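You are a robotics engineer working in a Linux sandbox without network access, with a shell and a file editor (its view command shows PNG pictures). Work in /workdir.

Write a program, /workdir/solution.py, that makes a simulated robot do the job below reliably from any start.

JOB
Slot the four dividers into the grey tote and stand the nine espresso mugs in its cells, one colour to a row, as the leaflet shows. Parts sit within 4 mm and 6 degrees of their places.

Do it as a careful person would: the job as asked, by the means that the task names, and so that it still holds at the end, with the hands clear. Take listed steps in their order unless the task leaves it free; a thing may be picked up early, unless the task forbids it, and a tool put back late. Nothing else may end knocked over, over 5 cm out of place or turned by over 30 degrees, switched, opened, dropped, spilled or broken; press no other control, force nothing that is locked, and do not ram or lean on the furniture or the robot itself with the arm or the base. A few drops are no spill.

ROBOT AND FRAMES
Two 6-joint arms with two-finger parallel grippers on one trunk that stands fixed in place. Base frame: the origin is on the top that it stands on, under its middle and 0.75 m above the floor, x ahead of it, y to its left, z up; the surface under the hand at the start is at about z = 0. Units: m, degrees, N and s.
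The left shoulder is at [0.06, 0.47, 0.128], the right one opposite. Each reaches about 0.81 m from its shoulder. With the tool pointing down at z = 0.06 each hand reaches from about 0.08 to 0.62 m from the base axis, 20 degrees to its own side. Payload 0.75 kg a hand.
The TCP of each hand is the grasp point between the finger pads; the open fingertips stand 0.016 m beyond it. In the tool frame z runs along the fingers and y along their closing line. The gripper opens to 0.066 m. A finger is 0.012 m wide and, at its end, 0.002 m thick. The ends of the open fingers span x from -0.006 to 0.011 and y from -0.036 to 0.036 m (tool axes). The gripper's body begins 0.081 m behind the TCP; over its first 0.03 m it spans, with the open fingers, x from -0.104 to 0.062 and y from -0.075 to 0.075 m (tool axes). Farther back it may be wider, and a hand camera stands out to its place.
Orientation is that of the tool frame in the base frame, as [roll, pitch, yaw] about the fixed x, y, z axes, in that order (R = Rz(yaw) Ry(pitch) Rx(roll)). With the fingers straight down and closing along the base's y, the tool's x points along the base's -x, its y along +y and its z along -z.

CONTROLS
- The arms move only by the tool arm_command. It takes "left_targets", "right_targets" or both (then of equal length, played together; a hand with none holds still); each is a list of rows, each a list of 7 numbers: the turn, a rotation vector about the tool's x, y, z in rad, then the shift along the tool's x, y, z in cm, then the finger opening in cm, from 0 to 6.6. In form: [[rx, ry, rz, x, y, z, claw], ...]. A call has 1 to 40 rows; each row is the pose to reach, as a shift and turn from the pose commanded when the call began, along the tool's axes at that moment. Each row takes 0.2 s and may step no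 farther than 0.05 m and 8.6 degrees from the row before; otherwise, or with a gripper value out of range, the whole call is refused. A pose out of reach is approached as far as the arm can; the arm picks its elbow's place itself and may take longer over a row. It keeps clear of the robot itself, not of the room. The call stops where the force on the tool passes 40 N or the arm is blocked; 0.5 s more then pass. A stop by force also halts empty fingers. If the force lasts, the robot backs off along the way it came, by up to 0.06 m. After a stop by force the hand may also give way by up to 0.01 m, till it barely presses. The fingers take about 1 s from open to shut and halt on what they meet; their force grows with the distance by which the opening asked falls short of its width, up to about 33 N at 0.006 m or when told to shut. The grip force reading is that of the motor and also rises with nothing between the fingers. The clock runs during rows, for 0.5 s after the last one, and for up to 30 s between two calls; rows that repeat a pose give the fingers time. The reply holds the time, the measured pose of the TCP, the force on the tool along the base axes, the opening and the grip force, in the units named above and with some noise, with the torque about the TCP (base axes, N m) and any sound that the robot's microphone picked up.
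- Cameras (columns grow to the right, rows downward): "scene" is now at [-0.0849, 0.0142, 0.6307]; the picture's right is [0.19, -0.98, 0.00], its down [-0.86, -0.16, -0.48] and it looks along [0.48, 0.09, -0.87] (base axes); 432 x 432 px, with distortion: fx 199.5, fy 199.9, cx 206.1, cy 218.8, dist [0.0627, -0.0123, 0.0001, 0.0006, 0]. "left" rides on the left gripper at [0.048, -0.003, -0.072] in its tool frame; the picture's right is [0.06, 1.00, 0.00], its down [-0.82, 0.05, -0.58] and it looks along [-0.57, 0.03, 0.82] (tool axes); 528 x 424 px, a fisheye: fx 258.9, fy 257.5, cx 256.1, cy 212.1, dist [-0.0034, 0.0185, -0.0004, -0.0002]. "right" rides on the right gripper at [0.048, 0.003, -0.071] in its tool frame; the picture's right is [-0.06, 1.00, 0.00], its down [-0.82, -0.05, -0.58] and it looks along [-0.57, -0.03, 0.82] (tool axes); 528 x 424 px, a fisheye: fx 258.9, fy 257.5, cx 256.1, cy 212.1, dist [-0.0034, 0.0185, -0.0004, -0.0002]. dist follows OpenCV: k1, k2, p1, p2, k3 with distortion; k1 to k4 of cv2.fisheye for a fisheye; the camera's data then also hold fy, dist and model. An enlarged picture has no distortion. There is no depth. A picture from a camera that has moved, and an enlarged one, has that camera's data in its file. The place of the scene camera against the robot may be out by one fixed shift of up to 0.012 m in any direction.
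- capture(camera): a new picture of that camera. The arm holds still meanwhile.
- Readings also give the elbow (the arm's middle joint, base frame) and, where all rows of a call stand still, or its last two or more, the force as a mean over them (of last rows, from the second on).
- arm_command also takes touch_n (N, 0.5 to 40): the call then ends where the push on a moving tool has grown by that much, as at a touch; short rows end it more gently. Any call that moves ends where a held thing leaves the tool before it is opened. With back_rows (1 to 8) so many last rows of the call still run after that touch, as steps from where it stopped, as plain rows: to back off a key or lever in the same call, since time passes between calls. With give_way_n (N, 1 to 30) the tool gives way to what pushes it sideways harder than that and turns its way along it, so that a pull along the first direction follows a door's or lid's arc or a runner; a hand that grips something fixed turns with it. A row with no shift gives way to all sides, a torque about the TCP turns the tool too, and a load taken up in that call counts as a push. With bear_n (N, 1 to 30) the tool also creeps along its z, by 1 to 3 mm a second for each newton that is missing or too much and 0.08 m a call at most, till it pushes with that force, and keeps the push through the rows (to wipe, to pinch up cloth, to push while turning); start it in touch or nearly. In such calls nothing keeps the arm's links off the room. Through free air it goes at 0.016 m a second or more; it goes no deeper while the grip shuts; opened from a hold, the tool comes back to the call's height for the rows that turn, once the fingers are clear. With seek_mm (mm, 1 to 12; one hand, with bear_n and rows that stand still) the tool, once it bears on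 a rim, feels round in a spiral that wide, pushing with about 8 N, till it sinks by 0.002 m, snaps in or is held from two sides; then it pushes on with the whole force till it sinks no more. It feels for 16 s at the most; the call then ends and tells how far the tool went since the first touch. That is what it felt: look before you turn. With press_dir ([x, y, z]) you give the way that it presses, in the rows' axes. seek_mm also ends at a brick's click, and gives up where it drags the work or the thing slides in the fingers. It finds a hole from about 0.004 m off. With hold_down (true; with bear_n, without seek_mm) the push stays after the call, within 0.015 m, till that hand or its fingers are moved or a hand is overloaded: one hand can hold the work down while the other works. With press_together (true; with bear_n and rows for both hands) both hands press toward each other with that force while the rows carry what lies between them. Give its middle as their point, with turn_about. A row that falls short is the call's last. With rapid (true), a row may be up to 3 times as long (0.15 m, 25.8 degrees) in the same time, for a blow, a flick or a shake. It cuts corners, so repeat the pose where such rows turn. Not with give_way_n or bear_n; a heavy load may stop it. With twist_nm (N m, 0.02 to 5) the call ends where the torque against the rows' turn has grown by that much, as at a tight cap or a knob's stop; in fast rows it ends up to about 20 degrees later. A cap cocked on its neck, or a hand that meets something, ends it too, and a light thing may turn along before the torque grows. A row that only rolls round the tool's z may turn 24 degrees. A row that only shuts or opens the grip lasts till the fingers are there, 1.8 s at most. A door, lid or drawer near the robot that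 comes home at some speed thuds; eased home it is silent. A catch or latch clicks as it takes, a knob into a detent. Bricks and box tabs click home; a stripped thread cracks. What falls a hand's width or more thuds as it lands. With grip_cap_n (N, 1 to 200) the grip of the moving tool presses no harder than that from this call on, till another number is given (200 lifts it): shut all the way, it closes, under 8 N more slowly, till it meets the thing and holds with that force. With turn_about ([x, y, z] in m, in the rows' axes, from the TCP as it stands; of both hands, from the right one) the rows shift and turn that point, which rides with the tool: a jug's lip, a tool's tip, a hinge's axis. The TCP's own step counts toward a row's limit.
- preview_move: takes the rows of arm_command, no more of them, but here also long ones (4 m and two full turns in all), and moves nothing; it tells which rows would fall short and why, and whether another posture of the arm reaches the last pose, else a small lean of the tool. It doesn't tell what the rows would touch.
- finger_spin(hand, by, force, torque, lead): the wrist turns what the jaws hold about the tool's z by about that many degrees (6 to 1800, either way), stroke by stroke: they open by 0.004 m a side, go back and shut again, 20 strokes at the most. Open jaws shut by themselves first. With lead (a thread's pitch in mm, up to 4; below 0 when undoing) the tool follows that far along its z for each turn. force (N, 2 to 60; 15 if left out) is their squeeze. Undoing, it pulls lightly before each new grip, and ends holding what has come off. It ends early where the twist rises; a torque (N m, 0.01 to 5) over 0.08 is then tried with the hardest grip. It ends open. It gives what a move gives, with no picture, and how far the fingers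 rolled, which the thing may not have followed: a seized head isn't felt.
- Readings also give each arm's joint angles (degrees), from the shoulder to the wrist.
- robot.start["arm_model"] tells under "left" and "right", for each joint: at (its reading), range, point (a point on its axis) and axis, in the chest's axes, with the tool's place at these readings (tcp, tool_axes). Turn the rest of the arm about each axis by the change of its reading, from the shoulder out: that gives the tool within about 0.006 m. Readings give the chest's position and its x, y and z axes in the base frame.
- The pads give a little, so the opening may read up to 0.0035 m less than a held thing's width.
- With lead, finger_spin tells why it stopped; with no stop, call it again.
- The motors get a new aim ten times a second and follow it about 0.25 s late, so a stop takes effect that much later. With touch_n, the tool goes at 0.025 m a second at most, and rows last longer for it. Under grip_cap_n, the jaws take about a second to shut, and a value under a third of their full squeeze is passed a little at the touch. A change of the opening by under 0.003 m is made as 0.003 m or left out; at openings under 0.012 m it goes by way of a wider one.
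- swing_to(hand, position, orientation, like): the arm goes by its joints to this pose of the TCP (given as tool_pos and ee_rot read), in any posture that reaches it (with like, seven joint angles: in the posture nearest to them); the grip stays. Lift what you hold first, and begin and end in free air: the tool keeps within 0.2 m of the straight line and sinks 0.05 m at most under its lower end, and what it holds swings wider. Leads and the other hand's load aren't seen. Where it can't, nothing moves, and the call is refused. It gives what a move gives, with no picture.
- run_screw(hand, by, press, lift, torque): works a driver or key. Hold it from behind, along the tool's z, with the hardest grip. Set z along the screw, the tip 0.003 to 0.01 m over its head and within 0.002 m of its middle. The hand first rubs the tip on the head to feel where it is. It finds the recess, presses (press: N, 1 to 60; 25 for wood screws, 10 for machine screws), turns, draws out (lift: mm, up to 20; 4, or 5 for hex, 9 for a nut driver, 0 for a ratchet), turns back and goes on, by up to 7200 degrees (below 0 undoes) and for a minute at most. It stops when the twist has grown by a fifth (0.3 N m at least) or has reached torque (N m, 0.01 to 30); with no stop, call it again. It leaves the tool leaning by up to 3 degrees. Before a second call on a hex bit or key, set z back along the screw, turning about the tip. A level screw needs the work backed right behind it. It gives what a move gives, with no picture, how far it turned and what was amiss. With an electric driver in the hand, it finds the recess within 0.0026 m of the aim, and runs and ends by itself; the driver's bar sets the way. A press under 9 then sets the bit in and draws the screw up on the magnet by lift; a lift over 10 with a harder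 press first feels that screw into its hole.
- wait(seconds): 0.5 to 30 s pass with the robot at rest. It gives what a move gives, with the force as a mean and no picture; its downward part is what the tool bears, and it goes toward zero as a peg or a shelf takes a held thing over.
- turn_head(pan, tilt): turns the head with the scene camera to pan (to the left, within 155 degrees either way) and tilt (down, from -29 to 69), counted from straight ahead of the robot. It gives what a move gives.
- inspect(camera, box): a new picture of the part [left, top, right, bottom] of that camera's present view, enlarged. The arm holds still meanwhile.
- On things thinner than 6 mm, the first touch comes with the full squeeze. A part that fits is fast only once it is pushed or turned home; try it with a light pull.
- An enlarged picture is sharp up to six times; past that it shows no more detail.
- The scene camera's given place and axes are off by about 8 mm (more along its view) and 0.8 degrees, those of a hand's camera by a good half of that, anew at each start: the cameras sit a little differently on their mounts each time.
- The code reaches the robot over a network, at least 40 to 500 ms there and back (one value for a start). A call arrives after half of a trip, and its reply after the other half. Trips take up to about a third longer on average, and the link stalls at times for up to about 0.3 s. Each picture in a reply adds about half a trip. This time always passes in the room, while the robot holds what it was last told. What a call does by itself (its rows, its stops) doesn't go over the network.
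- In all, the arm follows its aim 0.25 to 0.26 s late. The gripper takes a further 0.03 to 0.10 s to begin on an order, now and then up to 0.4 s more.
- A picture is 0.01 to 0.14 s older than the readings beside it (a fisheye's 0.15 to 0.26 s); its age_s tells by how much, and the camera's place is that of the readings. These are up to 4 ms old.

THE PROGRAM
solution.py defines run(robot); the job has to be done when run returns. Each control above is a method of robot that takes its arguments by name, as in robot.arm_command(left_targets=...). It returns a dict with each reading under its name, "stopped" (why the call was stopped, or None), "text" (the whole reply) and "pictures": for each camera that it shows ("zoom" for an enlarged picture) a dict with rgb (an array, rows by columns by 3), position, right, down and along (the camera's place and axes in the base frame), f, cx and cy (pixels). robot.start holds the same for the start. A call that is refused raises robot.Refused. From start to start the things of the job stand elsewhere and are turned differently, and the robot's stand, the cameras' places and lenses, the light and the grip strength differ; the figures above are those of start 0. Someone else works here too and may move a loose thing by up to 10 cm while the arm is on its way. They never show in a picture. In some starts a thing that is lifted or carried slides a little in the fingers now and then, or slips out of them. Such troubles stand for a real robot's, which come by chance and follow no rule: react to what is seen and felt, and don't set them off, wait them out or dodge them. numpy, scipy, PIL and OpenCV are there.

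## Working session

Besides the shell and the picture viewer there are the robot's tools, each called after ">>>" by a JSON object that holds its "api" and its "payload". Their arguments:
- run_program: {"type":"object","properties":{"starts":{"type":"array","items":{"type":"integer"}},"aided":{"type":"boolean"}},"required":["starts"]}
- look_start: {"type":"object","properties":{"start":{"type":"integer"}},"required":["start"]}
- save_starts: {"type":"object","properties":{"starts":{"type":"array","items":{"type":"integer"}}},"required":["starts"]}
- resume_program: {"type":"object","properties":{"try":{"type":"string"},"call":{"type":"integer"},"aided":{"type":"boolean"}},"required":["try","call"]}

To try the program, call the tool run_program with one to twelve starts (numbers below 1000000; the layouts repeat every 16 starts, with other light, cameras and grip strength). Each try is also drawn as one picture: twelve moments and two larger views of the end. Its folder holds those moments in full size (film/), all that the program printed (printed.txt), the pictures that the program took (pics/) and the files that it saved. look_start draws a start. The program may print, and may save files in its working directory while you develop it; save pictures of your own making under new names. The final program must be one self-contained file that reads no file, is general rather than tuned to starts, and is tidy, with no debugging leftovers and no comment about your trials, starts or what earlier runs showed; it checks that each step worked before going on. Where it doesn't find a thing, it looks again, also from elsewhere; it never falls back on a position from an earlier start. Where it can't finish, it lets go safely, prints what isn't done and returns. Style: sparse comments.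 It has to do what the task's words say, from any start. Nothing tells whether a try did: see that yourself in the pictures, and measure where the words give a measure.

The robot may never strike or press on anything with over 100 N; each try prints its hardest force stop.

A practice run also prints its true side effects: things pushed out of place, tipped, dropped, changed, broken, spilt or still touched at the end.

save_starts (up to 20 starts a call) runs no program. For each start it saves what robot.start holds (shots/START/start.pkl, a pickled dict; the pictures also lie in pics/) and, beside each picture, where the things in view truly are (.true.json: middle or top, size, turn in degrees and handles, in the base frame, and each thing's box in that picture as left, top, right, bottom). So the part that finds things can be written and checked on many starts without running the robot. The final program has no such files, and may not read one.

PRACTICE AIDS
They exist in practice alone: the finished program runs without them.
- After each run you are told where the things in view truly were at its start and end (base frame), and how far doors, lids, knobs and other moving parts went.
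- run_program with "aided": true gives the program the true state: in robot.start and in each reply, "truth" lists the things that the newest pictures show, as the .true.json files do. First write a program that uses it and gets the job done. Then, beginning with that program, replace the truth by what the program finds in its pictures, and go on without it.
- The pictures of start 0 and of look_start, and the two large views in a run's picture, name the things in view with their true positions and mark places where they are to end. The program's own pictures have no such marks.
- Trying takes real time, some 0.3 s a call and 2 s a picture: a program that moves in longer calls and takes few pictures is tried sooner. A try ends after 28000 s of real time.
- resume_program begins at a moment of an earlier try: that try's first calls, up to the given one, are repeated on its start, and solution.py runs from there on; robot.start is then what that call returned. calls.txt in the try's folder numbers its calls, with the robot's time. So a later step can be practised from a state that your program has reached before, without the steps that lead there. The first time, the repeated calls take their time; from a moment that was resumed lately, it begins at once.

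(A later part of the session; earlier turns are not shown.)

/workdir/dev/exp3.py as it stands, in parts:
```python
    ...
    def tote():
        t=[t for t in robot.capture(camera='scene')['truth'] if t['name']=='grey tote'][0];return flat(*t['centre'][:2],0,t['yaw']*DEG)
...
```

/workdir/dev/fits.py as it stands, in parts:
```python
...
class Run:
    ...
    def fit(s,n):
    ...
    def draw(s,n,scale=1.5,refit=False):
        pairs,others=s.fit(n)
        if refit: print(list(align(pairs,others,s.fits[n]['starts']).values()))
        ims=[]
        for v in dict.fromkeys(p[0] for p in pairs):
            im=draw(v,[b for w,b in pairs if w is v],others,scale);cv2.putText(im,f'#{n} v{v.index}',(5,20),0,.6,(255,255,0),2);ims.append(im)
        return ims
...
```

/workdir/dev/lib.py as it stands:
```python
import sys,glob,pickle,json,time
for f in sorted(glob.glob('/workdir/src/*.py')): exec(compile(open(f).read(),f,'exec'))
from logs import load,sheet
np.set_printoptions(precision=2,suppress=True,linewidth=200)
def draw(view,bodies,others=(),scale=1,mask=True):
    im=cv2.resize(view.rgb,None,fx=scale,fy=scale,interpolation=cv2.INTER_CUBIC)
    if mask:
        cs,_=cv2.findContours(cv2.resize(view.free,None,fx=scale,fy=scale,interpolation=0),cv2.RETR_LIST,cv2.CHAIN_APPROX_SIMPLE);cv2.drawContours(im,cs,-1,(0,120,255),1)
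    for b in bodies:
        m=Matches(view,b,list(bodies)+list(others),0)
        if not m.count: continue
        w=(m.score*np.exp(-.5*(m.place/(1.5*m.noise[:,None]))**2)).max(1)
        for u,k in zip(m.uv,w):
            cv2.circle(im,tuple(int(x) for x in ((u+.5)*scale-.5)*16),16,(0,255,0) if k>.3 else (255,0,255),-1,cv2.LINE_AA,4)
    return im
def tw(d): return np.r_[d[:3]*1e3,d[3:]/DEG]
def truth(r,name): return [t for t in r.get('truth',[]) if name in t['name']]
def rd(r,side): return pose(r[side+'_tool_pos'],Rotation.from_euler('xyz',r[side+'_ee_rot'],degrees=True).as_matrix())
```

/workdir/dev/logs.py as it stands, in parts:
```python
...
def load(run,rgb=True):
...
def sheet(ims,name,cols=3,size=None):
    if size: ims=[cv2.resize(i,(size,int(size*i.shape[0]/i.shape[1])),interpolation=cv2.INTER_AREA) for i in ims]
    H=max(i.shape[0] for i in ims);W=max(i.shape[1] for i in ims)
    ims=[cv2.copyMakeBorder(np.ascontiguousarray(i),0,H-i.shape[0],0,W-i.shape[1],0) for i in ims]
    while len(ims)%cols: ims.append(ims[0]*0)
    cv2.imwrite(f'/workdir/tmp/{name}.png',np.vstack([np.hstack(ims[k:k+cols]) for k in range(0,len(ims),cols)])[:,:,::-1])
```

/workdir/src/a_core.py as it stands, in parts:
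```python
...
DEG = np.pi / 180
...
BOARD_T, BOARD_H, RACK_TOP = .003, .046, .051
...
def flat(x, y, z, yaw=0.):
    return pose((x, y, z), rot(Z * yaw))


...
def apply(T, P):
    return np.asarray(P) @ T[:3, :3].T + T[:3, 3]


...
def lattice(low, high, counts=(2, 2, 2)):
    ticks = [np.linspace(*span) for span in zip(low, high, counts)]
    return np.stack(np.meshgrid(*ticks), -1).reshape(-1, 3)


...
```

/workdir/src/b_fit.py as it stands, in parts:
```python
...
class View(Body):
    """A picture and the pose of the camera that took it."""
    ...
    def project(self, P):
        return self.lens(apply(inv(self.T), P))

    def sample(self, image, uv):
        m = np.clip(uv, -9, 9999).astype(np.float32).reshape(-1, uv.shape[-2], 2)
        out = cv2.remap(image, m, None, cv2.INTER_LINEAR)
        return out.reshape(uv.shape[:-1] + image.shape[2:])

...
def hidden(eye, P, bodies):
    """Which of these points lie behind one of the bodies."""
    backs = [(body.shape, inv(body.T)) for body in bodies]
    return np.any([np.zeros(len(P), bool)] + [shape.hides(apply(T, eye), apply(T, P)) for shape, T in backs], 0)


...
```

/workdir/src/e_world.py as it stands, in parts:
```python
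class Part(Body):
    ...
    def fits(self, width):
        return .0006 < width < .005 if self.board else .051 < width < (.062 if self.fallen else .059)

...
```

View /workdir/tmp/a.png

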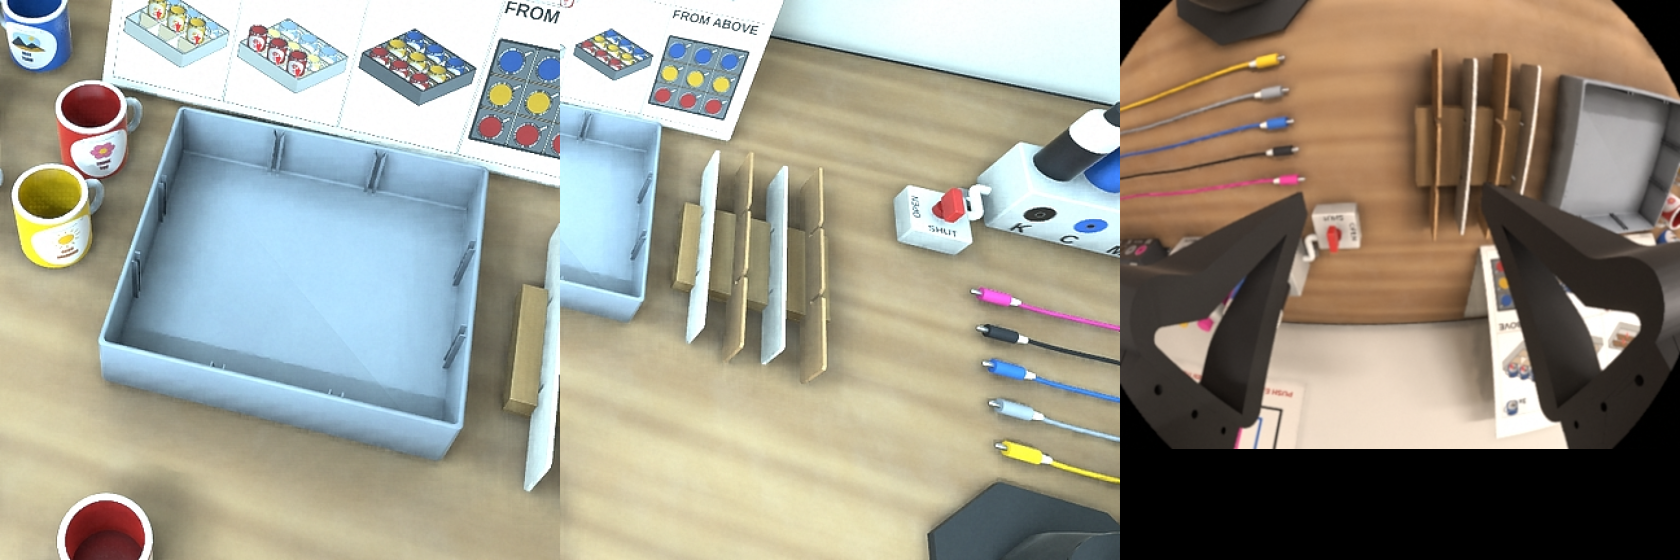

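>>> {"api": "save_starts", "payload": {"starts": [1000,1001,1002,1003,1004,1005,1006,1007,1008,1009,1010,1011,1012,1013,1014,1015,1016,1017,1018,1019]}}

```text
shots/1000: start.pkl, pics/000_scene.true.json, pics/000_right.true.json, pics/000_left.true.json
shots/1001: start.pkl, pics/000_scene.true.json, pics/000_right.true.json, pics/000_left.true.json
shots/1002: start.pkl, pics/000_scene.true.json, pics/000_right.true.json, pics/000_left.true.json
shots/1003: start.pkl, pics/000_scene.true.json, pics/000_right.true.json, pics/000_left.true.json
shots/1004: start.pkl, pics/000_scene.true.json, pics/000_right.true.json, pics/000_left.true.json
shots/1005: start.pkl, pics/000_scene.true.json, pics/000_right.true.json, pics/000_left.true.json
shots/1006: start.pkl, pics/000_scene.true.json, pics/000_right.true.json, pics/000_left.true.json
shots/1007: start.pkl, pics/000_scene.true.json, pics/000_right.true.json, pics/000_left.true.json
shots/1008: start.pkl, pics/000_scene.true.json, pics/000_right.true.json, pics/000_left.true.json
shots/1009: start.pkl, pics/000_scene.true.json, pics/000_right.true.json, pics/000_left.true.json
shots/1010: start.pkl, pics/000_scene.true.json, pics/000_right.true.json, pics/000_left.true.json
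shots/1011: start.pkl, pics/000_scene.true.json, pics/000_right.true.json, pics/000_left.true.json
shots/1012: start.pkl, pics/000_scene.true.json, pics/000_right.true.json, pics/000_left.true.json
shots/1013: start.pkl, pics/000_scene.true.json, pics/000_right.true.json, pics/000_left.true.json
shots/1014: start.pkl, pics/000_scene.true.json, pics/000_right.true.json, pics/000_left.true.json
shots/1015: start.pkl, pics/000_scene.true.json, pics/000_right.true.json, pics/000_left.true.json
shots/1016: start.pkl, pics/000_scene.true.json, pics/000_right.true.json, pics/000_left.true.json
shots/1017: start.pkl, pics/000_scene.true.json, pics/000_right.true.json, pics/000_left.true.json
shots/1018: start.pkl, pics/000_scene.true.json, pics/000_right.true.json, pics/000_left.true.json
shots/1019: start.pkl, pics/000_scene.true.json, pics/000_right.true.json, pics/000_left.true.json
```

>>> {"api": "save_starts", "payload": {"starts": [1020,1021,1022,1023,1024,1025,1026,1027,1028,1029,1030,1031,1032,1033,1034,1035,1036,1037,1038,1039]}}

```text
shots/1020: start.pkl, pics/000_scene.true.json, pics/000_right.true.json, pics/000_left.true.json
shots/1021: start.pkl, pics/000_scene.true.json, pics/000_right.true.json, pics/000_left.true.json
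shots/1022: start.pkl, pics/000_scene.true.json, pics/000_right.true.json, pics/000_left.true.json
shots/1023: start.pkl, pics/000_scene.true.json, pics/000_right.true.json, pics/000_left.true.json
shots/1024: start.pkl, pics/000_scene.true.json, pics/000_right.true.json, pics/000_left.true.json
shots/1025: start.pkl, pics/000_scene.true.json, pics/000_right.true.json, pics/000_left.true.json
shots/1026: start.pkl, pics/000_scene.true.json, pics/000_right.true.json, pics/000_left.true.json
shots/1027: start.pkl, pics/000_scene.true.json, pics/000_right.true.json, pics/000_left.true.json
shots/1028: start.pkl, pics/000_scene.true.json, pics/000_right.true.json, pics/000_left.true.json
shots/1029: start.pkl, pics/000_scene.true.json, pics/000_right.true.json, pics/000_left.true.json
shots/1030: start.pkl, pics/000_scene.true.json, pics/000_right.true.json, pics/000_left.true.json
shots/1031: start.pkl, pics/000_scene.true.json, pics/000_right.true.json, pics/000_left.true.json
shots/1032: start.pkl, pics/000_scene.true.json, pics/000_right.true.json, pics/000_left.true.json
shots/1033: start.pkl, pics/000_scene.true.json, pics/000_right.true.json, pics/000_left.true.json
shots/1034: start.pkl, pics/000_scene.true.json, pics/000_right.true.json, pics/000_left.true.json
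shots/1035: start.pkl, pics/000_scene.true.json, pics/000_right.true.json, pics/000_left.true.json
shots/1036: start.pkl, pics/000_scene.true.json, pics/000_right.true.json, pics/000_left.true.json
shots/1037: start.pkl, pics/000_scene.true.json, pics/000_right.true.json, pics/000_left.true.json
shots/1038: start.pkl, pics/000_scene.true.json, pics/000_right.true.json, pics/000_left.true.json
shots/1039: start.pkl, pics/000_scene.true.json, pics/000_right.true.json, pics/000_left.true.json
```

>>> {"api": "save_starts", "payload": {"starts": [1040,1041,1042,1043,1044,1045,1046,1047,1048,1049,1050,1051,1052,1053,1054,1055,1056,1057,1058,1059]}}

```text
shots/1040: start.pkl, pics/000_scene.true.json, pics/000_right.true.json, pics/000_left.true.json
shots/1041: start.pkl, pics/000_scene.true.json, pics/000_right.true.json, pics/000_left.true.json
shots/1042: start.pkl, pics/000_scene.true.json, pics/000_right.true.json, pics/000_left.true.json
shots/1043: start.pkl, pics/000_scene.true.json, pics/000_right.true.json, pics/000_left.true.json
shots/1044: start.pkl, pics/000_scene.true.json, pics/000_right.true.json, pics/000_left.true.json
shots/1045: start.pkl, pics/000_scene.true.json, pics/000_right.true.json, pics/000_left.true.json
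shots/1046: start.pkl, pics/000_scene.true.json, pics/000_right.true.json, pics/000_left.true.json
shots/1047: start.pkl, pics/000_scene.true.json, pics/000_right.true.json, pics/000_left.true.json
shots/1048: start.pkl, pics/000_scene.true.json, pics/000_right.true.json, pics/000_left.true.json
shots/1049: start.pkl, pics/000_scene.true.json, pics/000_right.true.json, pics/000_left.true.json
shots/1050: start.pkl, pics/000_scene.true.json, pics/000_right.true.json, pics/000_left.true.json
shots/1051: start.pkl, pics/000_scene.true.json, pics/000_right.true.json, pics/000_left.true.json
shots/1052: start.pkl, pics/000_scene.true.json, pics/000_right.true.json, pics/000_left.true.json
shots/1053: start.pkl, pics/000_scene.true.json, pics/000_right.true.json, pics/000_left.true.json
shots/1054: start.pkl, pics/000_scene.true.json, pics/000_right.true.json, pics/000_left.true.json
shots/1055: start.pkl, pics/000_scene.true.json, pics/000_right.true.json, pics/000_left.true.json
shots/1056: start.pkl, pics/000_scene.true.json, pics/000_right.true.json, pics/000_left.true.json
shots/1057: start.pkl, pics/000_scene.true.json, pics/000_right.true.json, pics/000_left.true.json
shots/1058: start.pkl, pics/000_scene.true.json, pics/000_right.true.json, pics/000_left.true.json
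shots/1059: start.pkl, pics/000_scene.true.json, pics/000_right.true.json, pics/000_left.true.json
```

>>> {"api": "save_starts", "payload": {"starts": [1060,1061,1062,1063,1064,1065,1066,1067,1068,1069,1070,1071,1072,1073,1074,1075,1076,1077,1078,70]}}

```text
shots/1060: start.pkl, pics/000_scene.true.json, pics/000_right.true.json, pics/000_left.true.json
shots/1061: start.pkl, pics/000_scene.true.json, pics/000_right.true.json, pics/000_left.true.json
shots/1062: start.pkl, pics/000_scene.true.json, pics/000_right.true.json, pics/000_left.true.json
shots/1063: start.pkl, pics/000_scene.true.json, pics/000_right.true.json, pics/000_left.true.json
shots/1064: start.pkl, pics/000_scene.true.json, pics/000_right.true.json, pics/000_left.true.json
shots/1065: start.pkl, pics/000_scene.true.json, pics/000_right.true.json, pics/000_left.true.json
shots/1066: start.pkl, pics/000_scene.true.json, pics/000_right.true.json, pics/000_left.true.json
shots/1067: start.pkl, pics/000_scene.true.json, pics/000_right.true.json, pics/000_left.true.json
shots/1068: start.pkl, pics/000_scene.true.json, pics/000_right.true.json, pics/000_left.true.json
shots/1069: start.pkl, pics/000_scene.true.json, pics/000_right.true.json, pics/000_left.true.json
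shots/1070: start.pkl, pics/000_scene.true.json, pics/000_right.true.json, pics/000_left.true.json
shots/1071: start.pkl, pics/000_scene.true.json, pics/000_right.true.json, pics/000_left.true.json
shots/1072: start.pkl, pics/000_scene.true.json, pics/000_right.true.json, pics/000_left.true.json
shots/1073: start.pkl, pics/000_scene.true.json, pics/000_right.true.json, pics/000_left.true.json
shots/1074: start.pkl, pics/000_scene.true.json, pics/000_right.true.json, pics/000_left.true.json
shots/1075: start.pkl, pics/000_scene.true.json, pics/000_right.true.json, pics/000_left.true.json
shots/1076: start.pkl, pics/000_scene.true.json, pics/000_right.true.json, pics/000_left.true.json
shots/1077: start.pkl, pics/000_scene.true.json, pics/000_right.true.json, pics/000_left.true.json
shots/1078: start.pkl, pics/000_scene.true.json, pics/000_right.true.json, pics/000_left.true.json
shots/70: start.pkl, pics/000_scene.true.json, pics/000_right.true.json, pics/000_left.true.json
```

```bash
cd /workdir/dev && cat > t62.py <<'E'
from lib import *
rows={}
for d in sorted(glob.glob('../shots/*'),key=lambda p:int(p.split('/')[-1])):
    i=int(d.split('/')[-1]);st=pickle.load(open(d+'/start.pkl','rb'));tr=json.load(open(d+'/pics/000_scene.true.json'))['things']
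    t=[t for t in tr if t['name']=='grey tote'][0];T=flat(*t['centre'][:2],0,t['yaw']*DEG)
    row=[]
    for c in ('scene','left','right'):
        v=View(st['pictures'][c])
        P=lattice((.1,-.6,0),(.7,.6,0),(40,80,1));uv=v.project(P);ok=(v.sample(v.free,uv)>0)&((P-v.T[:3,3])@v.T[:3,2]>.02)
        L=v.sample(v.log,uv)[ok];L=L[(L[:,0]-L[:,2]>.15)&(L.max(1)>4.1)];m=np.median(L,0)
        row+=[np.exp(m[1])-12,m[0]-m[1],m[1]-m[2]]
        if c=='scene':
            L=v.sample(v.log,v.project(apply(T,lattice((-.09,-.08,.006),(.09,.08,.006),(9,9,1)))));L=L[L[:,1]>np.percentile(L[:,1],60)];m=np.median(L,0);tote=[np.exp(m[1])-12,m[0]-m[1],m[1]-m[2]]
    rows[i]=tote+row
k=np.array(list(rows));a=np.array(list(rows.values()))
pickle.dump(rows,open('../tmp/cast.pkl','wb'))
print('tote G rg gb | table scene | left | right')
print(np.percentile(a,[0,5,25,50,75,95,100],axis=0));print(70,np.array(rows[70]))
print('corr',np.corrcoef(a[:,1],a[:,4])[0,1],np.corrcoef(a[:,2],a[:,5])[0,1],np.corrcoef(a[:,4]+a[:,5],a[:,7]+a[:,8])[0,1])
for n,x in (('scene rb',a[:,4]+a[:,5]),('left rb',a[:,7]+a[:,8]),('right rb',a[:,10]+a[:,11]),('scene G',a[:,3]),('left G',a[:,6]),('right G',a[:,9]),('scene green',a[:,5]-a[:,4])):
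    o=np.argsort(x);print(n,k[o[:4]],x[o[:4]],k[o[-4:]],x[o[-4:]])
E
python3 t62.py
```

```text
tote G rg gb | table scene | left | right
[[ 79.08  -0.22  -0.13  61.8    0.05   0.18  45.99   0.14   0.19  73.5    0.15   0.21]
 [ 87.47  -0.09  -0.07  68.16   0.17   0.23  87.02   0.17   0.23  83.73   0.18   0.23]
 [ 96.15  -0.06  -0.04  76.27   0.2    0.26 102.92   0.2    0.27  97.92   0.2    0.26]
 [101.11  -0.03  -0.02  81.66   0.22   0.28 114.64   0.22   0.29 106.53   0.22   0.28]
 [111.43  -0.02  -0.    89.03   0.24   0.29 122.65   0.25   0.31 116.34   0.24   0.3 ]
 [129.05   0.02   0.03 101.36   0.27   0.32 139.71   0.28   0.34 130.55   0.28   0.32]
 [182.01   0.08   0.07 138.61   0.32   0.36 154.13   0.3    0.36 151.78   0.31   0.38]]
70 [182.01  -0.22  -0.13 138.61   0.05   0.18  84.44   0.22   0.28 122.55   0.26   0.28]
corr 0.9893336588409868 0.9757847319764279 0.6019825044091988
scene rb [  70 1028 1002 1009] [0.23 0.37 0.39 0.39] [1008 1021    5 1078] [0.62 0.63 0.63 0.66]
left rb [1009    7 1077 1026] [0.33 0.39 0.39 0.4 ] [1008 1065 1064 1078] [0.63 0.63 0.63 0.64]
right rb [   3 1026 1023 1028] [0.38 0.41 0.41 0.41] [1047 1024    5 1008] [0.6  0.6  0.62 0.69]
scene G [1008 1064 1062 1014] [61.8  63.76 65.5  66.14] [1010   11 1070   70] [107.38 109.35 113.12 138.61]
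left G [1034 1005   70 1045] [45.99 79.2  84.44 85.36] [  11 1067 1075    7] [141.06 141.84 142.41 154.13]
right G [1041    5 1073 1062] [73.5  74.81 78.1  81.33] [1037 1028 1075 1061] [136.85 142.47 143.91 151.78]
scene green [1058 1074 1021 1026] [-0.02 -0.01  0.    0.  ] [1072 1037    7   70] [0.1  0.11 0.12 0.13]
```

```bash
cd /workdir/dev && cat > t63.py <<'E'
from lib import *
rows={}
for d in sorted(glob.glob('../shots/*'),key=lambda p:int(p.split('/')[-1])):
    i=int(d.split('/')[-1]);st=pickle.load(open(d+'/start.pkl','rb'))
    for c in ('scene','left','right'):
        v=View(st['pictures'][c]);g=v.rgb[...,1].astype(np.float32)
        P=lattice((.1,-.6,0),(.7,.6,0),(60,120,1));uv=v.project(P);ok=(v.sample(v.free,uv)>0)&((P-v.T[:3,3])@v.T[:3,2]>.02)
        L=v.sample(v.log,uv);ok&=(L[:,0]-L[:,2]>.15)&(L.max(1)>3.8);m=np.median(L[ok],0)
        lap=np.abs(g-cv2.GaussianBlur(g,(0,0),1.2));noise=np.median(v.sample(lap,uv)[ok])/np.exp(m[1])*100
        gr=lambda s: np.hypot(*np.gradient(cv2.GaussianBlur(g,(0,0),s)))
        a,b=gr(.6),gr(2.);top=b>np.percentile(b[v.free>0],98)
        rows[i,c]=[np.exp(m[1])-12,m[0]-m[2],m[1]-(m[0]+m[2])/2,noise,np.percentile((a/b)[top],80),(v.rgb.max(2)>250).mean()]
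for cams in (('scene',),('left','right')):
    k=[x for x in rows if x[1] in cams];a=np.array([rows[x] for x in k])
    for j,n in enumerate('G rb green noise sharp clip'.split()):
        o=np.argsort(a[:,j]);f=lambda s:' '.join('%d%s:%.2f'%(k[t][0],k[t][1][0],a[t,j]) for t in s)
        print(n,f(o[:4]),'| %.2f |'%np.median(a[:,j]),f(o[-4:]))
E
python3 t63.py 2>/dev/null; python3 - <<'E'
from lib import *
ims=[pickle.load(open(f'../shots/{i}/start.pkl','rb'))['pictures'][c]['rgb'] for i,c in ((70,'scene'),(1008,'scene'),(1034,'left'),(1034,'right'))]
sheet(ims,'a',4,400)
E
```

```text
G 1008s:60.91 1064s:63.31 1062s:64.54 1014s:65.50 | 80.21 | 1010s:105.90 11s:108.86 1070s:112.69 70s:139.17
rb 70s:0.24 1028s:0.38 1002s:0.38 1009s:0.39 | 0.50 | 1008s:0.62 1021s:0.63 5s:0.64 1078s:0.65
green 1074s:-0.01 1058s:-0.00 1026s:-0.00 1021s:0.00 | 0.03 | 1030s:0.05 1037s:0.06 7s:0.06 70s:0.07
noise 70s:1.15 1056s:1.18 1053s:1.22 1069s:1.29 | 1.92 | 1048s:2.65 1046s:2.70 1073s:2.77 1014s:2.82
sharp 1058s:2.14 1040s:2.16 1014s:2.18 1061s:2.18 | 2.50 | 1060s:2.67 1059s:2.67 1074s:2.69 1006s:2.69
clip 14s:0.00 1008s:0.00 1014s:0.00 1005s:0.00 | 0.00 | 1010s:0.11 1070s:0.11 11s:0.20 70s:0.36
G 1034l:44.48 5r:65.55 1073r:70.11 1041r:71.67 | 104.97 | 1035l:141.37 1028r:142.90 1061r:151.73 7l:154.11
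rb 1009l:0.33 1077l:0.39 7l:0.39 3r:0.39 | 0.51 | 6l:0.63 1008l:0.63 1064l:0.64 1078l:0.65
green 0r:-0.01 5r:-0.00 1033r:-0.00 1025l:-0.00 | 0.03 | 1069r:0.05 1037l:0.05 1013l:0.06 1037r:0.06
noise 1017l:0.44 1037l:0.52 1025l:0.53 1002l:0.53 | 0.89 | 1027r:1.99 5r:2.04 1055r:2.06 1065r:2.08
sharp 11r:1.75 1072l:1.75 1064l:1.76 1017l:1.77 | 2.21 | 1059l:2.52 1076l:2.58 3r:2.61 1012r:2.61
clip 3l:0.00 3r:0.00 6r:0.00 11r:0.00 | 0.00 | 1035l:0.14 1028r:0.14 7l:0.16 1037l:0.17
```

View /workdir/tmp/a.png

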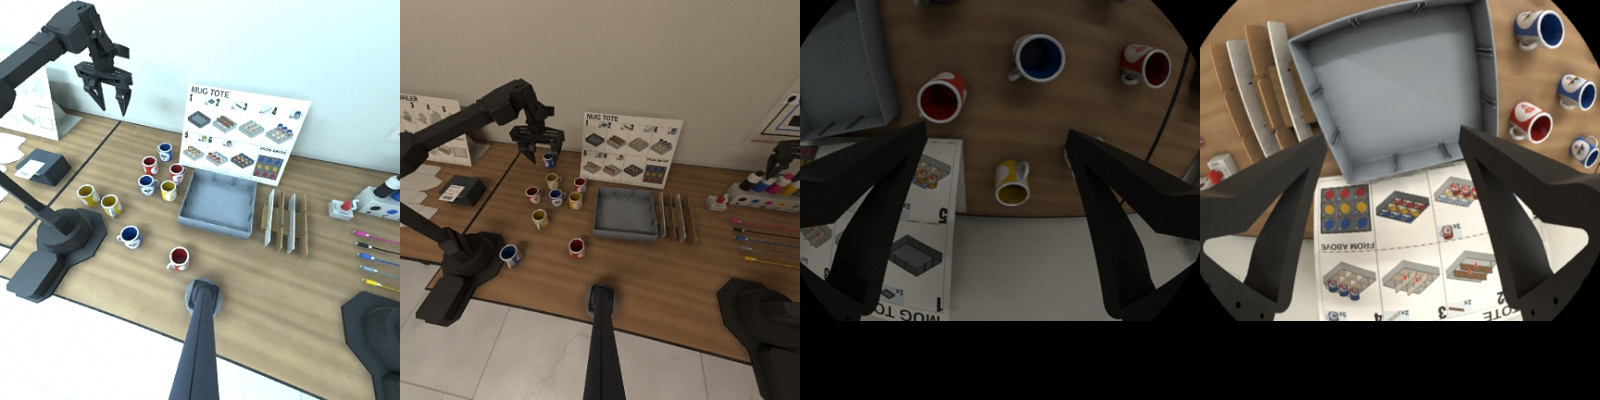

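>>> {"api": "save_starts", "payload": {"starts": [1080,1081,1082,1083,1084,1085,1086,1087,1088,1089,1090,1091,1092,1093,1094,1095,1096,1097,1098,1099]}}

```text
shots/1080: start.pkl, pics/000_scene.true.json, pics/000_right.true.json, pics/000_left.true.json
shots/1081: start.pkl, pics/000_scene.true.json, pics/000_right.true.json, pics/000_left.true.json
shots/1082: start.pkl, pics/000_scene.true.json, pics/000_right.true.json, pics/000_left.true.json
shots/1083: start.pkl, pics/000_scene.true.json, pics/000_right.true.json, pics/000_left.true.json
shots/1084: start.pkl, pics/000_scene.true.json, pics/000_right.true.json, pics/000_left.true.json
shots/1085: start.pkl, pics/000_scene.true.json, pics/000_right.true.json, pics/000_left.true.json
shots/1086: start.pkl, pics/000_scene.true.json, pics/000_right.true.json, pics/000_left.true.json
shots/1087: start.pkl, pics/000_scene.true.json, pics/000_right.true.json, pics/000_left.true.json
shots/1088: start.pkl, pics/000_scene.true.json, pics/000_right.true.json, pics/000_left.true.json
shots/1089: start.pkl, pics/000_scene.true.json, pics/000_right.true.json, pics/000_left.true.json
shots/1090: start.pkl, pics/000_scene.true.json, pics/000_right.true.json, pics/000_left.true.json
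shots/1091: start.pkl, pics/000_scene.true.json, pics/000_right.true.json, pics/000_left.true.json
shots/1092: start.pkl, pics/000_scene.true.json, pics/000_right.true.json, pics/000_left.true.json
shots/1093: start.pkl, pics/000_scene.true.json, pics/000_right.true.json, pics/000_left.true.json
shots/1094: start.pkl, pics/000_scene.true.json, pics/000_right.true.json, pics/000_left.true.json
shots/1095: start.pkl, pics/000_scene.true.json, pics/000_right.true.json, pics/000_left.true.json
shots/1096: start.pkl, pics/000_scene.true.json, pics/000_right.true.json, pics/000_left.true.json
shots/1097: start.pkl, pics/000_scene.true.json, pics/000_right.true.json, pics/000_left.true.json
shots/1098: start.pkl, pics/000_scene.true.json, pics/000_right.true.json, pics/000_left.true.json
shots/1099: start.pkl, pics/000_scene.true.json, pics/000_right.true.json, pics/000_left.true.json
```

>>> {"api": "save_starts", "payload": {"starts": [1100,1101,1102,1103,1104,1105,1106,1107,1108,1109,1110,1111,1112,1113,1114,1115,1116,1117,1118,1119]}}

```text
shots/1100: start.pkl, pics/000_scene.true.json, pics/000_right.true.json, pics/000_left.true.json
shots/1101: start.pkl, pics/000_scene.true.json, pics/000_right.true.json, pics/000_left.true.json
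shots/1102: start.pkl, pics/000_scene.true.json, pics/000_right.true.json, pics/000_left.true.json
shots/1103: start.pkl, pics/000_scene.true.json, pics/000_right.true.json, pics/000_left.true.json
shots/1104: start.pkl, pics/000_scene.true.json, pics/000_right.true.json, pics/000_left.true.json
shots/1105: start.pkl, pics/000_scene.true.json, pics/000_right.true.json, pics/000_left.true.json
shots/1106: start.pkl, pics/000_scene.true.json, pics/000_right.true.json, pics/000_left.true.json
shots/1107: start.pkl, pics/000_scene.true.json, pics/000_right.true.json, pics/000_left.true.json
shots/1108: start.pkl, pics/000_scene.true.json, pics/000_right.true.json, pics/000_left.true.json
shots/1109: start.pkl, pics/000_scene.true.json, pics/000_right.true.json, pics/000_left.true.json
shots/1110: start.pkl, pics/000_scene.true.json, pics/000_right.true.json, pics/000_left.true.json
shots/1111: start.pkl, pics/000_scene.true.json, pics/000_right.true.json, pics/000_left.true.json
shots/1112: start.pkl, pics/000_scene.true.json, pics/000_right.true.json, pics/000_left.true.json
shots/1113: start.pkl, pics/000_scene.true.json, pics/000_right.true.json, pics/000_left.true.json
shots/1114: start.pkl, pics/000_scene.true.json, pics/000_right.true.json, pics/000_left.true.json
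shots/1115: start.pkl, pics/000_scene.true.json, pics/000_right.true.json, pics/000_left.true.json
shots/1116: start.pkl, pics/000_scene.true.json, pics/000_right.true.json, pics/000_left.true.json
shots/1117: start.pkl, pics/000_scene.true.json, pics/000_right.true.json, pics/000_left.true.json
shots/1118: start.pkl, pics/000_scene.true.json, pics/000_right.true.json, pics/000_left.true.json
shots/1119: start.pkl, pics/000_scene.true.json, pics/000_right.true.json, pics/000_left.true.json
```

>>> {"api": "save_starts", "payload": {"starts": [1120,1121,1122,1123,1124,1125,1126,1127,1128,1129,1130,1131,1132,1133,1134,1135,1136,1137,1138,1139]}}

```text
shots/1120: start.pkl, pics/000_scene.true.json, pics/000_right.true.json, pics/000_left.true.json
shots/1121: start.pkl, pics/000_scene.true.json, pics/000_right.true.json, pics/000_left.true.json
shots/1122: start.pkl, pics/000_scene.true.json, pics/000_right.true.json, pics/000_left.true.json
shots/1123: start.pkl, pics/000_scene.true.json, pics/000_right.true.json, pics/000_left.true.json
shots/1124: start.pkl, pics/000_scene.true.json, pics/000_right.true.json, pics/000_left.true.json
shots/1125: start.pkl, pics/000_scene.true.json, pics/000_right.true.json, pics/000_left.true.json
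shots/1126: start.pkl, pics/000_scene.true.json, pics/000_right.true.json, pics/000_left.true.json
shots/1127: start.pkl, pics/000_scene.true.json, pics/000_right.true.json, pics/000_left.true.json
shots/1128: start.pkl, pics/000_scene.true.json, pics/000_right.true.json, pics/000_left.true.json
shots/1129: start.pkl, pics/000_scene.true.json, pics/000_right.true.json, pics/000_left.true.json
shots/1130: start.pkl, pics/000_scene.true.json, pics/000_right.true.json, pics/000_left.true.json
shots/1131: start.pkl, pics/000_scene.true.json, pics/000_right.true.json, pics/000_left.true.json
shots/1132: start.pkl, pics/000_scene.true.json, pics/000_right.true.json, pics/000_left.true.json
shots/1133: start.pkl, pics/000_scene.true.json, pics/000_right.true.json, pics/000_left.true.json
shots/1134: start.pkl, pics/000_scene.true.json, pics/000_right.true.json, pics/000_left.true.json
shots/1135: start.pkl, pics/000_scene.true.json, pics/000_right.true.json, pics/000_left.true.json
shots/1136: start.pkl, pics/000_scene.true.json, pics/000_right.true.json, pics/000_left.true.json
shots/1137: start.pkl, pics/000_scene.true.json, pics/000_right.true.json, pics/000_left.true.json
shots/1138: start.pkl, pics/000_scene.true.json, pics/000_right.true.json, pics/000_left.true.json
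shots/1139: start.pkl, pics/000_scene.true.json, pics/000_right.true.json, pics/000_left.true.json
```

>>> {"api": "save_starts", "payload": {"starts": [1140,1141,1142,1143,1144,1145,1146,1147,1148,1149,1150,1151,1152,1153,1154,1155,1156,1157,1158,1159]}}

```text
shots/1140: start.pkl, pics/000_scene.true.json, pics/000_right.true.json, pics/000_left.true.json
shots/1141: start.pkl, pics/000_scene.true.json, pics/000_right.true.json, pics/000_left.true.json
shots/1142: start.pkl, pics/000_scene.true.json, pics/000_right.true.json, pics/000_left.true.json
shots/1143: start.pkl, pics/000_scene.true.json, pics/000_right.true.json, pics/000_left.true.json
shots/1144: start.pkl, pics/000_scene.true.json, pics/000_right.true.json, pics/000_left.true.json
shots/1145: start.pkl, pics/000_scene.true.json, pics/000_right.true.json, pics/000_left.true.json
shots/1146: start.pkl, pics/000_scene.true.json, pics/000_right.true.json, pics/000_left.true.json
shots/1147: start.pkl, pics/000_scene.true.json, pics/000_right.true.json, pics/000_left.true.json
shots/1148: start.pkl, pics/000_scene.true.json, pics/000_right.true.json, pics/000_left.true.json
shots/1149: start.pkl, pics/000_scene.true.json, pics/000_right.true.json, pics/000_left.true.json
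shots/1150: start.pkl, pics/000_scene.true.json, pics/000_right.true.json, pics/000_left.true.json
shots/1151: start.pkl, pics/000_scene.true.json, pics/000_right.true.json, pics/000_left.true.json
shots/1152: start.pkl, pics/000_scene.true.json, pics/000_right.true.json, pics/000_left.true.json
shots/1153: start.pkl, pics/000_scene.true.json, pics/000_right.true.json, pics/000_left.true.json
shots/1154: start.pkl, pics/000_scene.true.json, pics/000_right.true.json, pics/000_left.true.json
shots/1155: start.pkl, pics/000_scene.true.json, pics/000_right.true.json, pics/000_left.true.json
shots/1156: start.pkl, pics/000_scene.true.json, pics/000_right.true.json, pics/000_left.true.json
shots/1157: start.pkl, pics/000_scene.true.json, pics/000_right.true.json, pics/000_left.true.json
shots/1158: start.pkl, pics/000_scene.true.json, pics/000_right.true.json, pics/000_left.true.json
shots/1159: start.pkl, pics/000_scene.true.json, pics/000_right.true.json, pics/000_left.true.json
```

>>> {"api": "save_starts", "payload": {"starts": [1160,1161,1162,1163,1164,1165,1166,1167,1168,1169,1170,1171,1172,1173,1174,1175,1176,1177,1178,1179]}}

```text
shots/1160: start.pkl, pics/000_scene.true.json, pics/000_right.true.json, pics/000_left.true.json
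shots/1161: start.pkl, pics/000_scene.true.json, pics/000_right.true.json, pics/000_left.true.json
shots/1162: start.pkl, pics/000_scene.true.json, pics/000_right.true.json, pics/000_left.true.json
shots/1163: start.pkl, pics/000_scene.true.json, pics/000_right.true.json, pics/000_left.true.json
shots/1164: start.pkl, pics/000_scene.true.json, pics/000_right.true.json, pics/000_left.true.json
shots/1165: start.pkl, pics/000_scene.true.json, pics/000_right.true.json, pics/000_left.true.json
shots/1166: start.pkl, pics/000_scene.true.json, pics/000_right.true.json, pics/000_left.true.json
shots/1167: start.pkl, pics/000_scene.true.json, pics/000_right.true.json, pics/000_left.true.json
shots/1168: start.pkl, pics/000_scene.true.json, pics/000_right.true.json, pics/000_left.true.json
shots/1169: start.pkl, pics/000_scene.true.json, pics/000_right.true.json, pics/000_left.true.json
shots/1170: start.pkl, pics/000_scene.true.json, pics/000_right.true.json, pics/000_left.true.json
shots/1171: start.pkl, pics/000_scene.true.json, pics/000_right.true.json, pics/000_left.true.json
shots/1172: start.pkl, pics/000_scene.true.json, pics/000_right.true.json, pics/000_left.true.json
shots/1173: start.pkl, pics/000_scene.true.json, pics/000_right.true.json, pics/000_left.true.json
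shots/1174: start.pkl, pics/000_scene.true.json, pics/000_right.true.json, pics/000_left.true.json
shots/1175: start.pkl, pics/000_scene.true.json, pics/000_right.true.json, pics/000_left.true.json
shots/1176: start.pkl, pics/000_scene.true.json, pics/000_right.true.json, pics/000_left.true.json
shots/1177: start.pkl, pics/000_scene.true.json, pics/000_right.true.json, pics/000_left.true.json
shots/1178: start.pkl, pics/000_scene.true.json, pics/000_right.true.json, pics/000_left.true.json
shots/1179: start.pkl, pics/000_scene.true.json, pics/000_right.true.json, pics/000_left.true.json
```

>>> {"api": "save_starts", "payload": {"starts": [1180,1181,1182,1183,1184,1185,1186,1187,1188,1189,1190,1191,1192,1193,1194,1195,1196,1197,1198,1199]}}

```text
shots/1180: start.pkl, pics/000_scene.true.json, pics/000_right.true.json, pics/000_left.true.json
shots/1181: start.pkl, pics/000_scene.true.json, pics/000_right.true.json, pics/000_left.true.json
shots/1182: start.pkl, pics/000_scene.true.json, pics/000_right.true.json, pics/000_left.true.json
shots/1183: start.pkl, pics/000_scene.true.json, pics/000_right.true.json, pics/000_left.true.json
shots/1184: start.pkl, pics/000_scene.true.json, pics/000_right.true.json, pics/000_left.true.json
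shots/1185: start.pkl, pics/000_scene.true.json, pics/000_right.true.json, pics/000_left.true.json
shots/1186: start.pkl, pics/000_scene.true.json, pics/000_right.true.json, pics/000_left.true.json
shots/1187: start.pkl, pics/000_scene.true.json, pics/000_right.true.json, pics/000_left.true.json
shots/1188: start.pkl, pics/000_scene.true.json, pics/000_right.true.json, pics/000_left.true.json
shots/1189: start.pkl, pics/000_scene.true.json, pics/000_right.true.json, pics/000_left.true.json
shots/1190: start.pkl, pics/000_scene.true.json, pics/000_right.true.json, pics/000_left.true.json
shots/1191: start.pkl, pics/000_scene.true.json, pics/000_right.true.json, pics/000_left.true.json
shots/1192: start.pkl, pics/000_scene.true.json, pics/000_right.true.json, pics/000_left.true.json
shots/1193: start.pkl, pics/000_scene.true.json, pics/000_right.true.json, pics/000_left.true.json
shots/1194: start.pkl, pics/000_scene.true.json, pics/000_right.true.json, pics/000_left.true.json
shots/1195: start.pkl, pics/000_scene.true.json, pics/000_right.true.json, pics/000_left.true.json
shots/1196: start.pkl, pics/000_scene.true.json, pics/000_right.true.json, pics/000_left.true.json
shots/1197: start.pkl, pics/000_scene.true.json, pics/000_right.true.json, pics/000_left.true.json
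shots/1198: start.pkl, pics/000_scene.true.json, pics/000_right.true.json, pics/000_left.true.json
shots/1199: start.pkl, pics/000_scene.true.json, pics/000_right.true.json, pics/000_left.true.json
```

```bash
cd /workdir/dev && python3 t63.py 2>/dev/null; cat > t64.py <<'E'
from lib import *
from fits import Run
for run in sys.argv[1:]:
    r=Run(run);out={}
    for n,f in r.fits.items():
        if f['who'] in('find_tote','calibrate','tote_at_rest','measure_load') and n<130:
            pairs,oth=r.fit(n)
            for v,b in pairs:
                if b.name!='Tote': continue
                P=apply(b.T,lattice((-.09,-.08,.006),(.09,.08,.006),(9,9,1)));uv=v.project(P);ok=(v.sample(v.free,uv)>0)&~hidden(v.T[:3,3],P,oth)
                if ok.sum()<15: continue
                m=np.median(v.sample(v.log,uv)[ok],0)
                out.setdefault(os.path.basename(r.pics[v.index]['file']).split('_')[1][:-4],[]).append('%.0f/%.2f'%(np.exp(m[1])-12,m[0]-m[2]))
    for c in out: print(run,c,' '.join(out[c][:10]))
E
sed -i '1a import os' t64.py; python3 t64.py 019_start70 019_start64 019_start71
```

```text
G 1098s:59.81 1008s:60.91 1102s:61.10 1147s:63.27 | 79.78 | 1175s:108.20 11s:108.86 1070s:112.69 70s:139.17
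rb 70s:0.24 1089s:0.34 1181s:0.36 1028s:0.38 | 0.49 | 1008s:0.62 1021s:0.63 5s:0.64 1078s:0.65
green 1074s:-0.01 1164s:-0.01 1058s:-0.00 1026s:-0.00 | 0.03 | 1118s:0.06 1090s:0.06 7s:0.06 70s:0.07
noise 1153s:1.14 70s:1.15 1176s:1.15 1156s:1.16 | 1.86 | 1188s:2.79 1128s:2.81 1014s:2.82 1131s:2.97
sharp 1158s:2.13 1058s:2.14 1169s:2.16 1040s:2.16 | 2.45 | 1060s:2.67 1059s:2.67 1074s:2.69 1006s:2.69
clip 14s:0.00 1008s:0.00 1014s:0.00 1005s:0.00 | 0.00 | 1070s:0.11 1142s:0.12 11s:0.20 70s:0.36
G 1034l:44.48 5r:65.55 1073r:70.11 1132r:71.36 | 104.44 | 1103l:148.53 1177l:150.73 1061r:151.73 7l:154.11
rb 1103l:0.19 1009l:0.33 1098l:0.37 1077l:0.39 | 0.51 | 1132l:0.64 1092l:0.64 1078l:0.65 1157l:0.71
green 1126r:-0.02 1198r:-0.02 0r:-0.01 5r:-0.00 | 0.03 | 1037r:0.06 1103l:0.06 1133r:0.07 1115l:0.08
noise 1177l:0.40 1181l:0.44 1017l:0.44 1178l:0.47 | 0.92 | 5r:2.04 1055r:2.06 1065r:2.08 1099r:2.19
sharp 1101l:1.73 11r:1.75 1072l:1.75 1064l:1.76 | 2.20 | 1012r:2.61 1132r:2.63 1133r:2.63 1102r:2.68
clip 3l:0.00 3r:0.00 1005l:0.00 1006l:0.00 | 0.00 | 1037l:0.17 1161r:0.17 1103l:0.18 1099l:0.19
019_start70 zoom 210/-0.35 232/-0.30 223/-0.34 220/-0.34 230/-0.31 230/-0.31 232/-0.30 233/-0.30
019_start70 left 108/-0.08 115/-0.08
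019_start70 right 187/0.01 173/0.00
019_start64 zoom 109/-0.06 128/-0.06 119/-0.05 115/-0.06 126/-0.06 126/-0.06 127/-0.06 119/-0.05 119/-0.05 119/-0.05
019_start64 left 132/-0.07 136/-0.07 130/-0.07 134/-0.07 132/-0.07 111/-0.03 108/-0.05 82/-0.03 87/-0.03 86/0.00
019_start64 right 122/-0.06 111/-0.06 122/-0.05 120/-0.05 116/-0.05 89/-0.06 99/-0.05 76/-0.03 58/-0.01 58/-0.02
019_start71 zoom 141/-0.10 158/-0.09 153/-0.09 151/-0.09 156/-0.09 157/-0.09 158/-0.09 150/-0.09 150/-0.09 151/-0.09
019_start71 left 142/0.03 141/0.02 156/0.02 154/0.02 152/0.02 139/0.02 140/0.02 83/0.09 94/0.06 81/0.07
019_start71 right 179/0.01 169/0.01 147/0.01 152/0.02 176/0.03 137/0.02 130/0.02 102/0.07 76/0.07 75/0.07
```

```bash
cd /workdir/dev && cat > t65.py <<'E'
from lib import *
from fits import Run
import os
GREY=np.array([121,125,128.])
def gain_of(v,tote):
    P=apply(tote.T,lattice((-.09,-.08,.006),(.09,.08,.006),(9,9,1)));uv=v.project(P);ok=(v.sample(v.free,uv)>0)&~hidden(v.T[:3,3],P,[tote])
    return GREY/np.median(v.sample(v.rgb,uv)[ok],0)
if __name__=='__main__':
  rows=[]
  for d in sorted(glob.glob('/workdir/runs/01[5789]_*')):
    r=Run(d)
    f=[n for n,f in r.fits.items() if f['who']=='find_tote'][0];(v,tote),=r.fit(f)[0];g=gain_of(v,tote)
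    tr=[t for t in r.L[0][2]['truth'] if 'divider' in t['name']];tt=truth(r.L[0][2],'grey tote')[0]
    off=tote.T[:2,3]-tt['centre'][:2];best={}
    for n,f in r.fits.items():
        if f['who']=='calibrate': break
        if f['who']=='fit' and f['res'][0][0]>.43:
            (v,b),=r.fit(n)[0]
            t=min(tr,key=lambda t:abs(t['centre'][1]+off[1]-b.T[1,3]))
            if abs(t['centre'][1]+off[1]-b.T[1,3])>.012: continue
            c=np.median(v.sample(cv2.GaussianBlur(v.rgb.astype(np.float32),(0,0),.6),v.project(apply(b.guess,np.linspace(-.09,.09,25)[:,None]*X))),0)
            rb=lambda c:np.log((c[0]+12)/(c[2]+12))
            rows.append((t['name'][0]=='l',rb(c),rb(c*g),rb(np.minimum(c*g,255*g.min())),f['res'][0][0],int(d.split('start')[1])))
  a=np.array(rows)
  for k in (0,1): print(k,(a[:,0]==k).sum());print(np.percentile(a[a[:,0]==k,1:5],[0,2,50,98,100],axis=0))
  print(a[a[:,5]==70])
E
python3 t65.py
```

```text
0 144
[[-0.03  0.06  0.    0.69]
 [-0.02  0.06  0.01  0.7 ]
 [ 0.09  0.11  0.11  0.79]
 [ 0.25  0.26  0.14  0.83]
 [ 0.27  0.27  0.15  0.83]]
1 127
[[0.04 0.09 0.09 0.43]
 [0.2  0.31 0.21 0.44]
 [0.51 0.54 0.54 0.49]
 [0.63 0.59 0.59 0.62]
 [0.68 0.63 0.63 0.65]]
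[[ 0.   -0.02  0.27  0.01  0.77 70.  ]
 [ 1.    0.28  0.55  0.4   0.62 70.  ]
 [ 1.    0.25  0.52  0.38  0.63 70.  ]
 [ 0.   -0.03  0.26  0.    0.69 70.  ]
 [ 0.   -0.02  0.27  0.01  0.77 70.  ]
 [ 1.    0.27  0.54  0.34  0.61 70.  ]
 [ 1.    0.24  0.52  0.29  0.65 70.  ]
 [ 0.   -0.03  0.26  0.    0.69 70.  ]]
```

```bash
cd /workdir/dev && python3 - <<'E'
from lib import *
from fits import Run
r=Run('019_start70')
ims=[]
for n in (265,267,269):
    (v,b),=r.fit(n)[0]
    print(v.index,b.T[:2,3]*1e3)
for n in (186,267):
    (v,b),=r.fit(n)[0]
    for y in (-.148,-.220):
        T=flat(.335,y,RACK_TOP,-1*DEG)
        P=apply(T,lattice((-.09,-.012,0),(.09,.012,0),(30,13,1))).reshape(13,30,3)
        print(v.index,y,np.median(v.sample(v.rgb,v.project(P)),1)[:,[0,2]].T.astype(int).tolist())
    ims.append(v.rgb)
ims+=r.draw(277,1.3)
sheet(ims,'a',3,560)
E
```

```text
153 [ 261.09 -235.96]
157 [432.53 317.69]
157 [456.16 277.81]
87 -0.148 [[176, 164, 152, 144, 132, 190, 254, 245, 235, 226, 215, 195, 184], [126, 117, 108, 104, 98, 182, 255, 253, 255, 254, 247, 203, 147]]
87 -0.22 [[118, 120, 118, 115, 116, 145, 255, 250, 245, 240, 232, 222, 209], [81, 81, 80, 78, 88, 129, 255, 255, 255, 255, 254, 250, 236]]
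157 -0.148 [[0, 0, 0, 0, 0, 0, 0, 0, 0, 0, 0, 0, 0], [0, 0, 0, 0, 0, 0, 0, 0, 0, 0, 0, 0, 0]]
157 -0.22 [[0, 0, 0, 0, 0, 0, 0, 0, 0, 0, 0, 0, 0], [0, 0, 0, 0, 0, 0, 0, 0, 0, 0, 0, 0, 0]]
```

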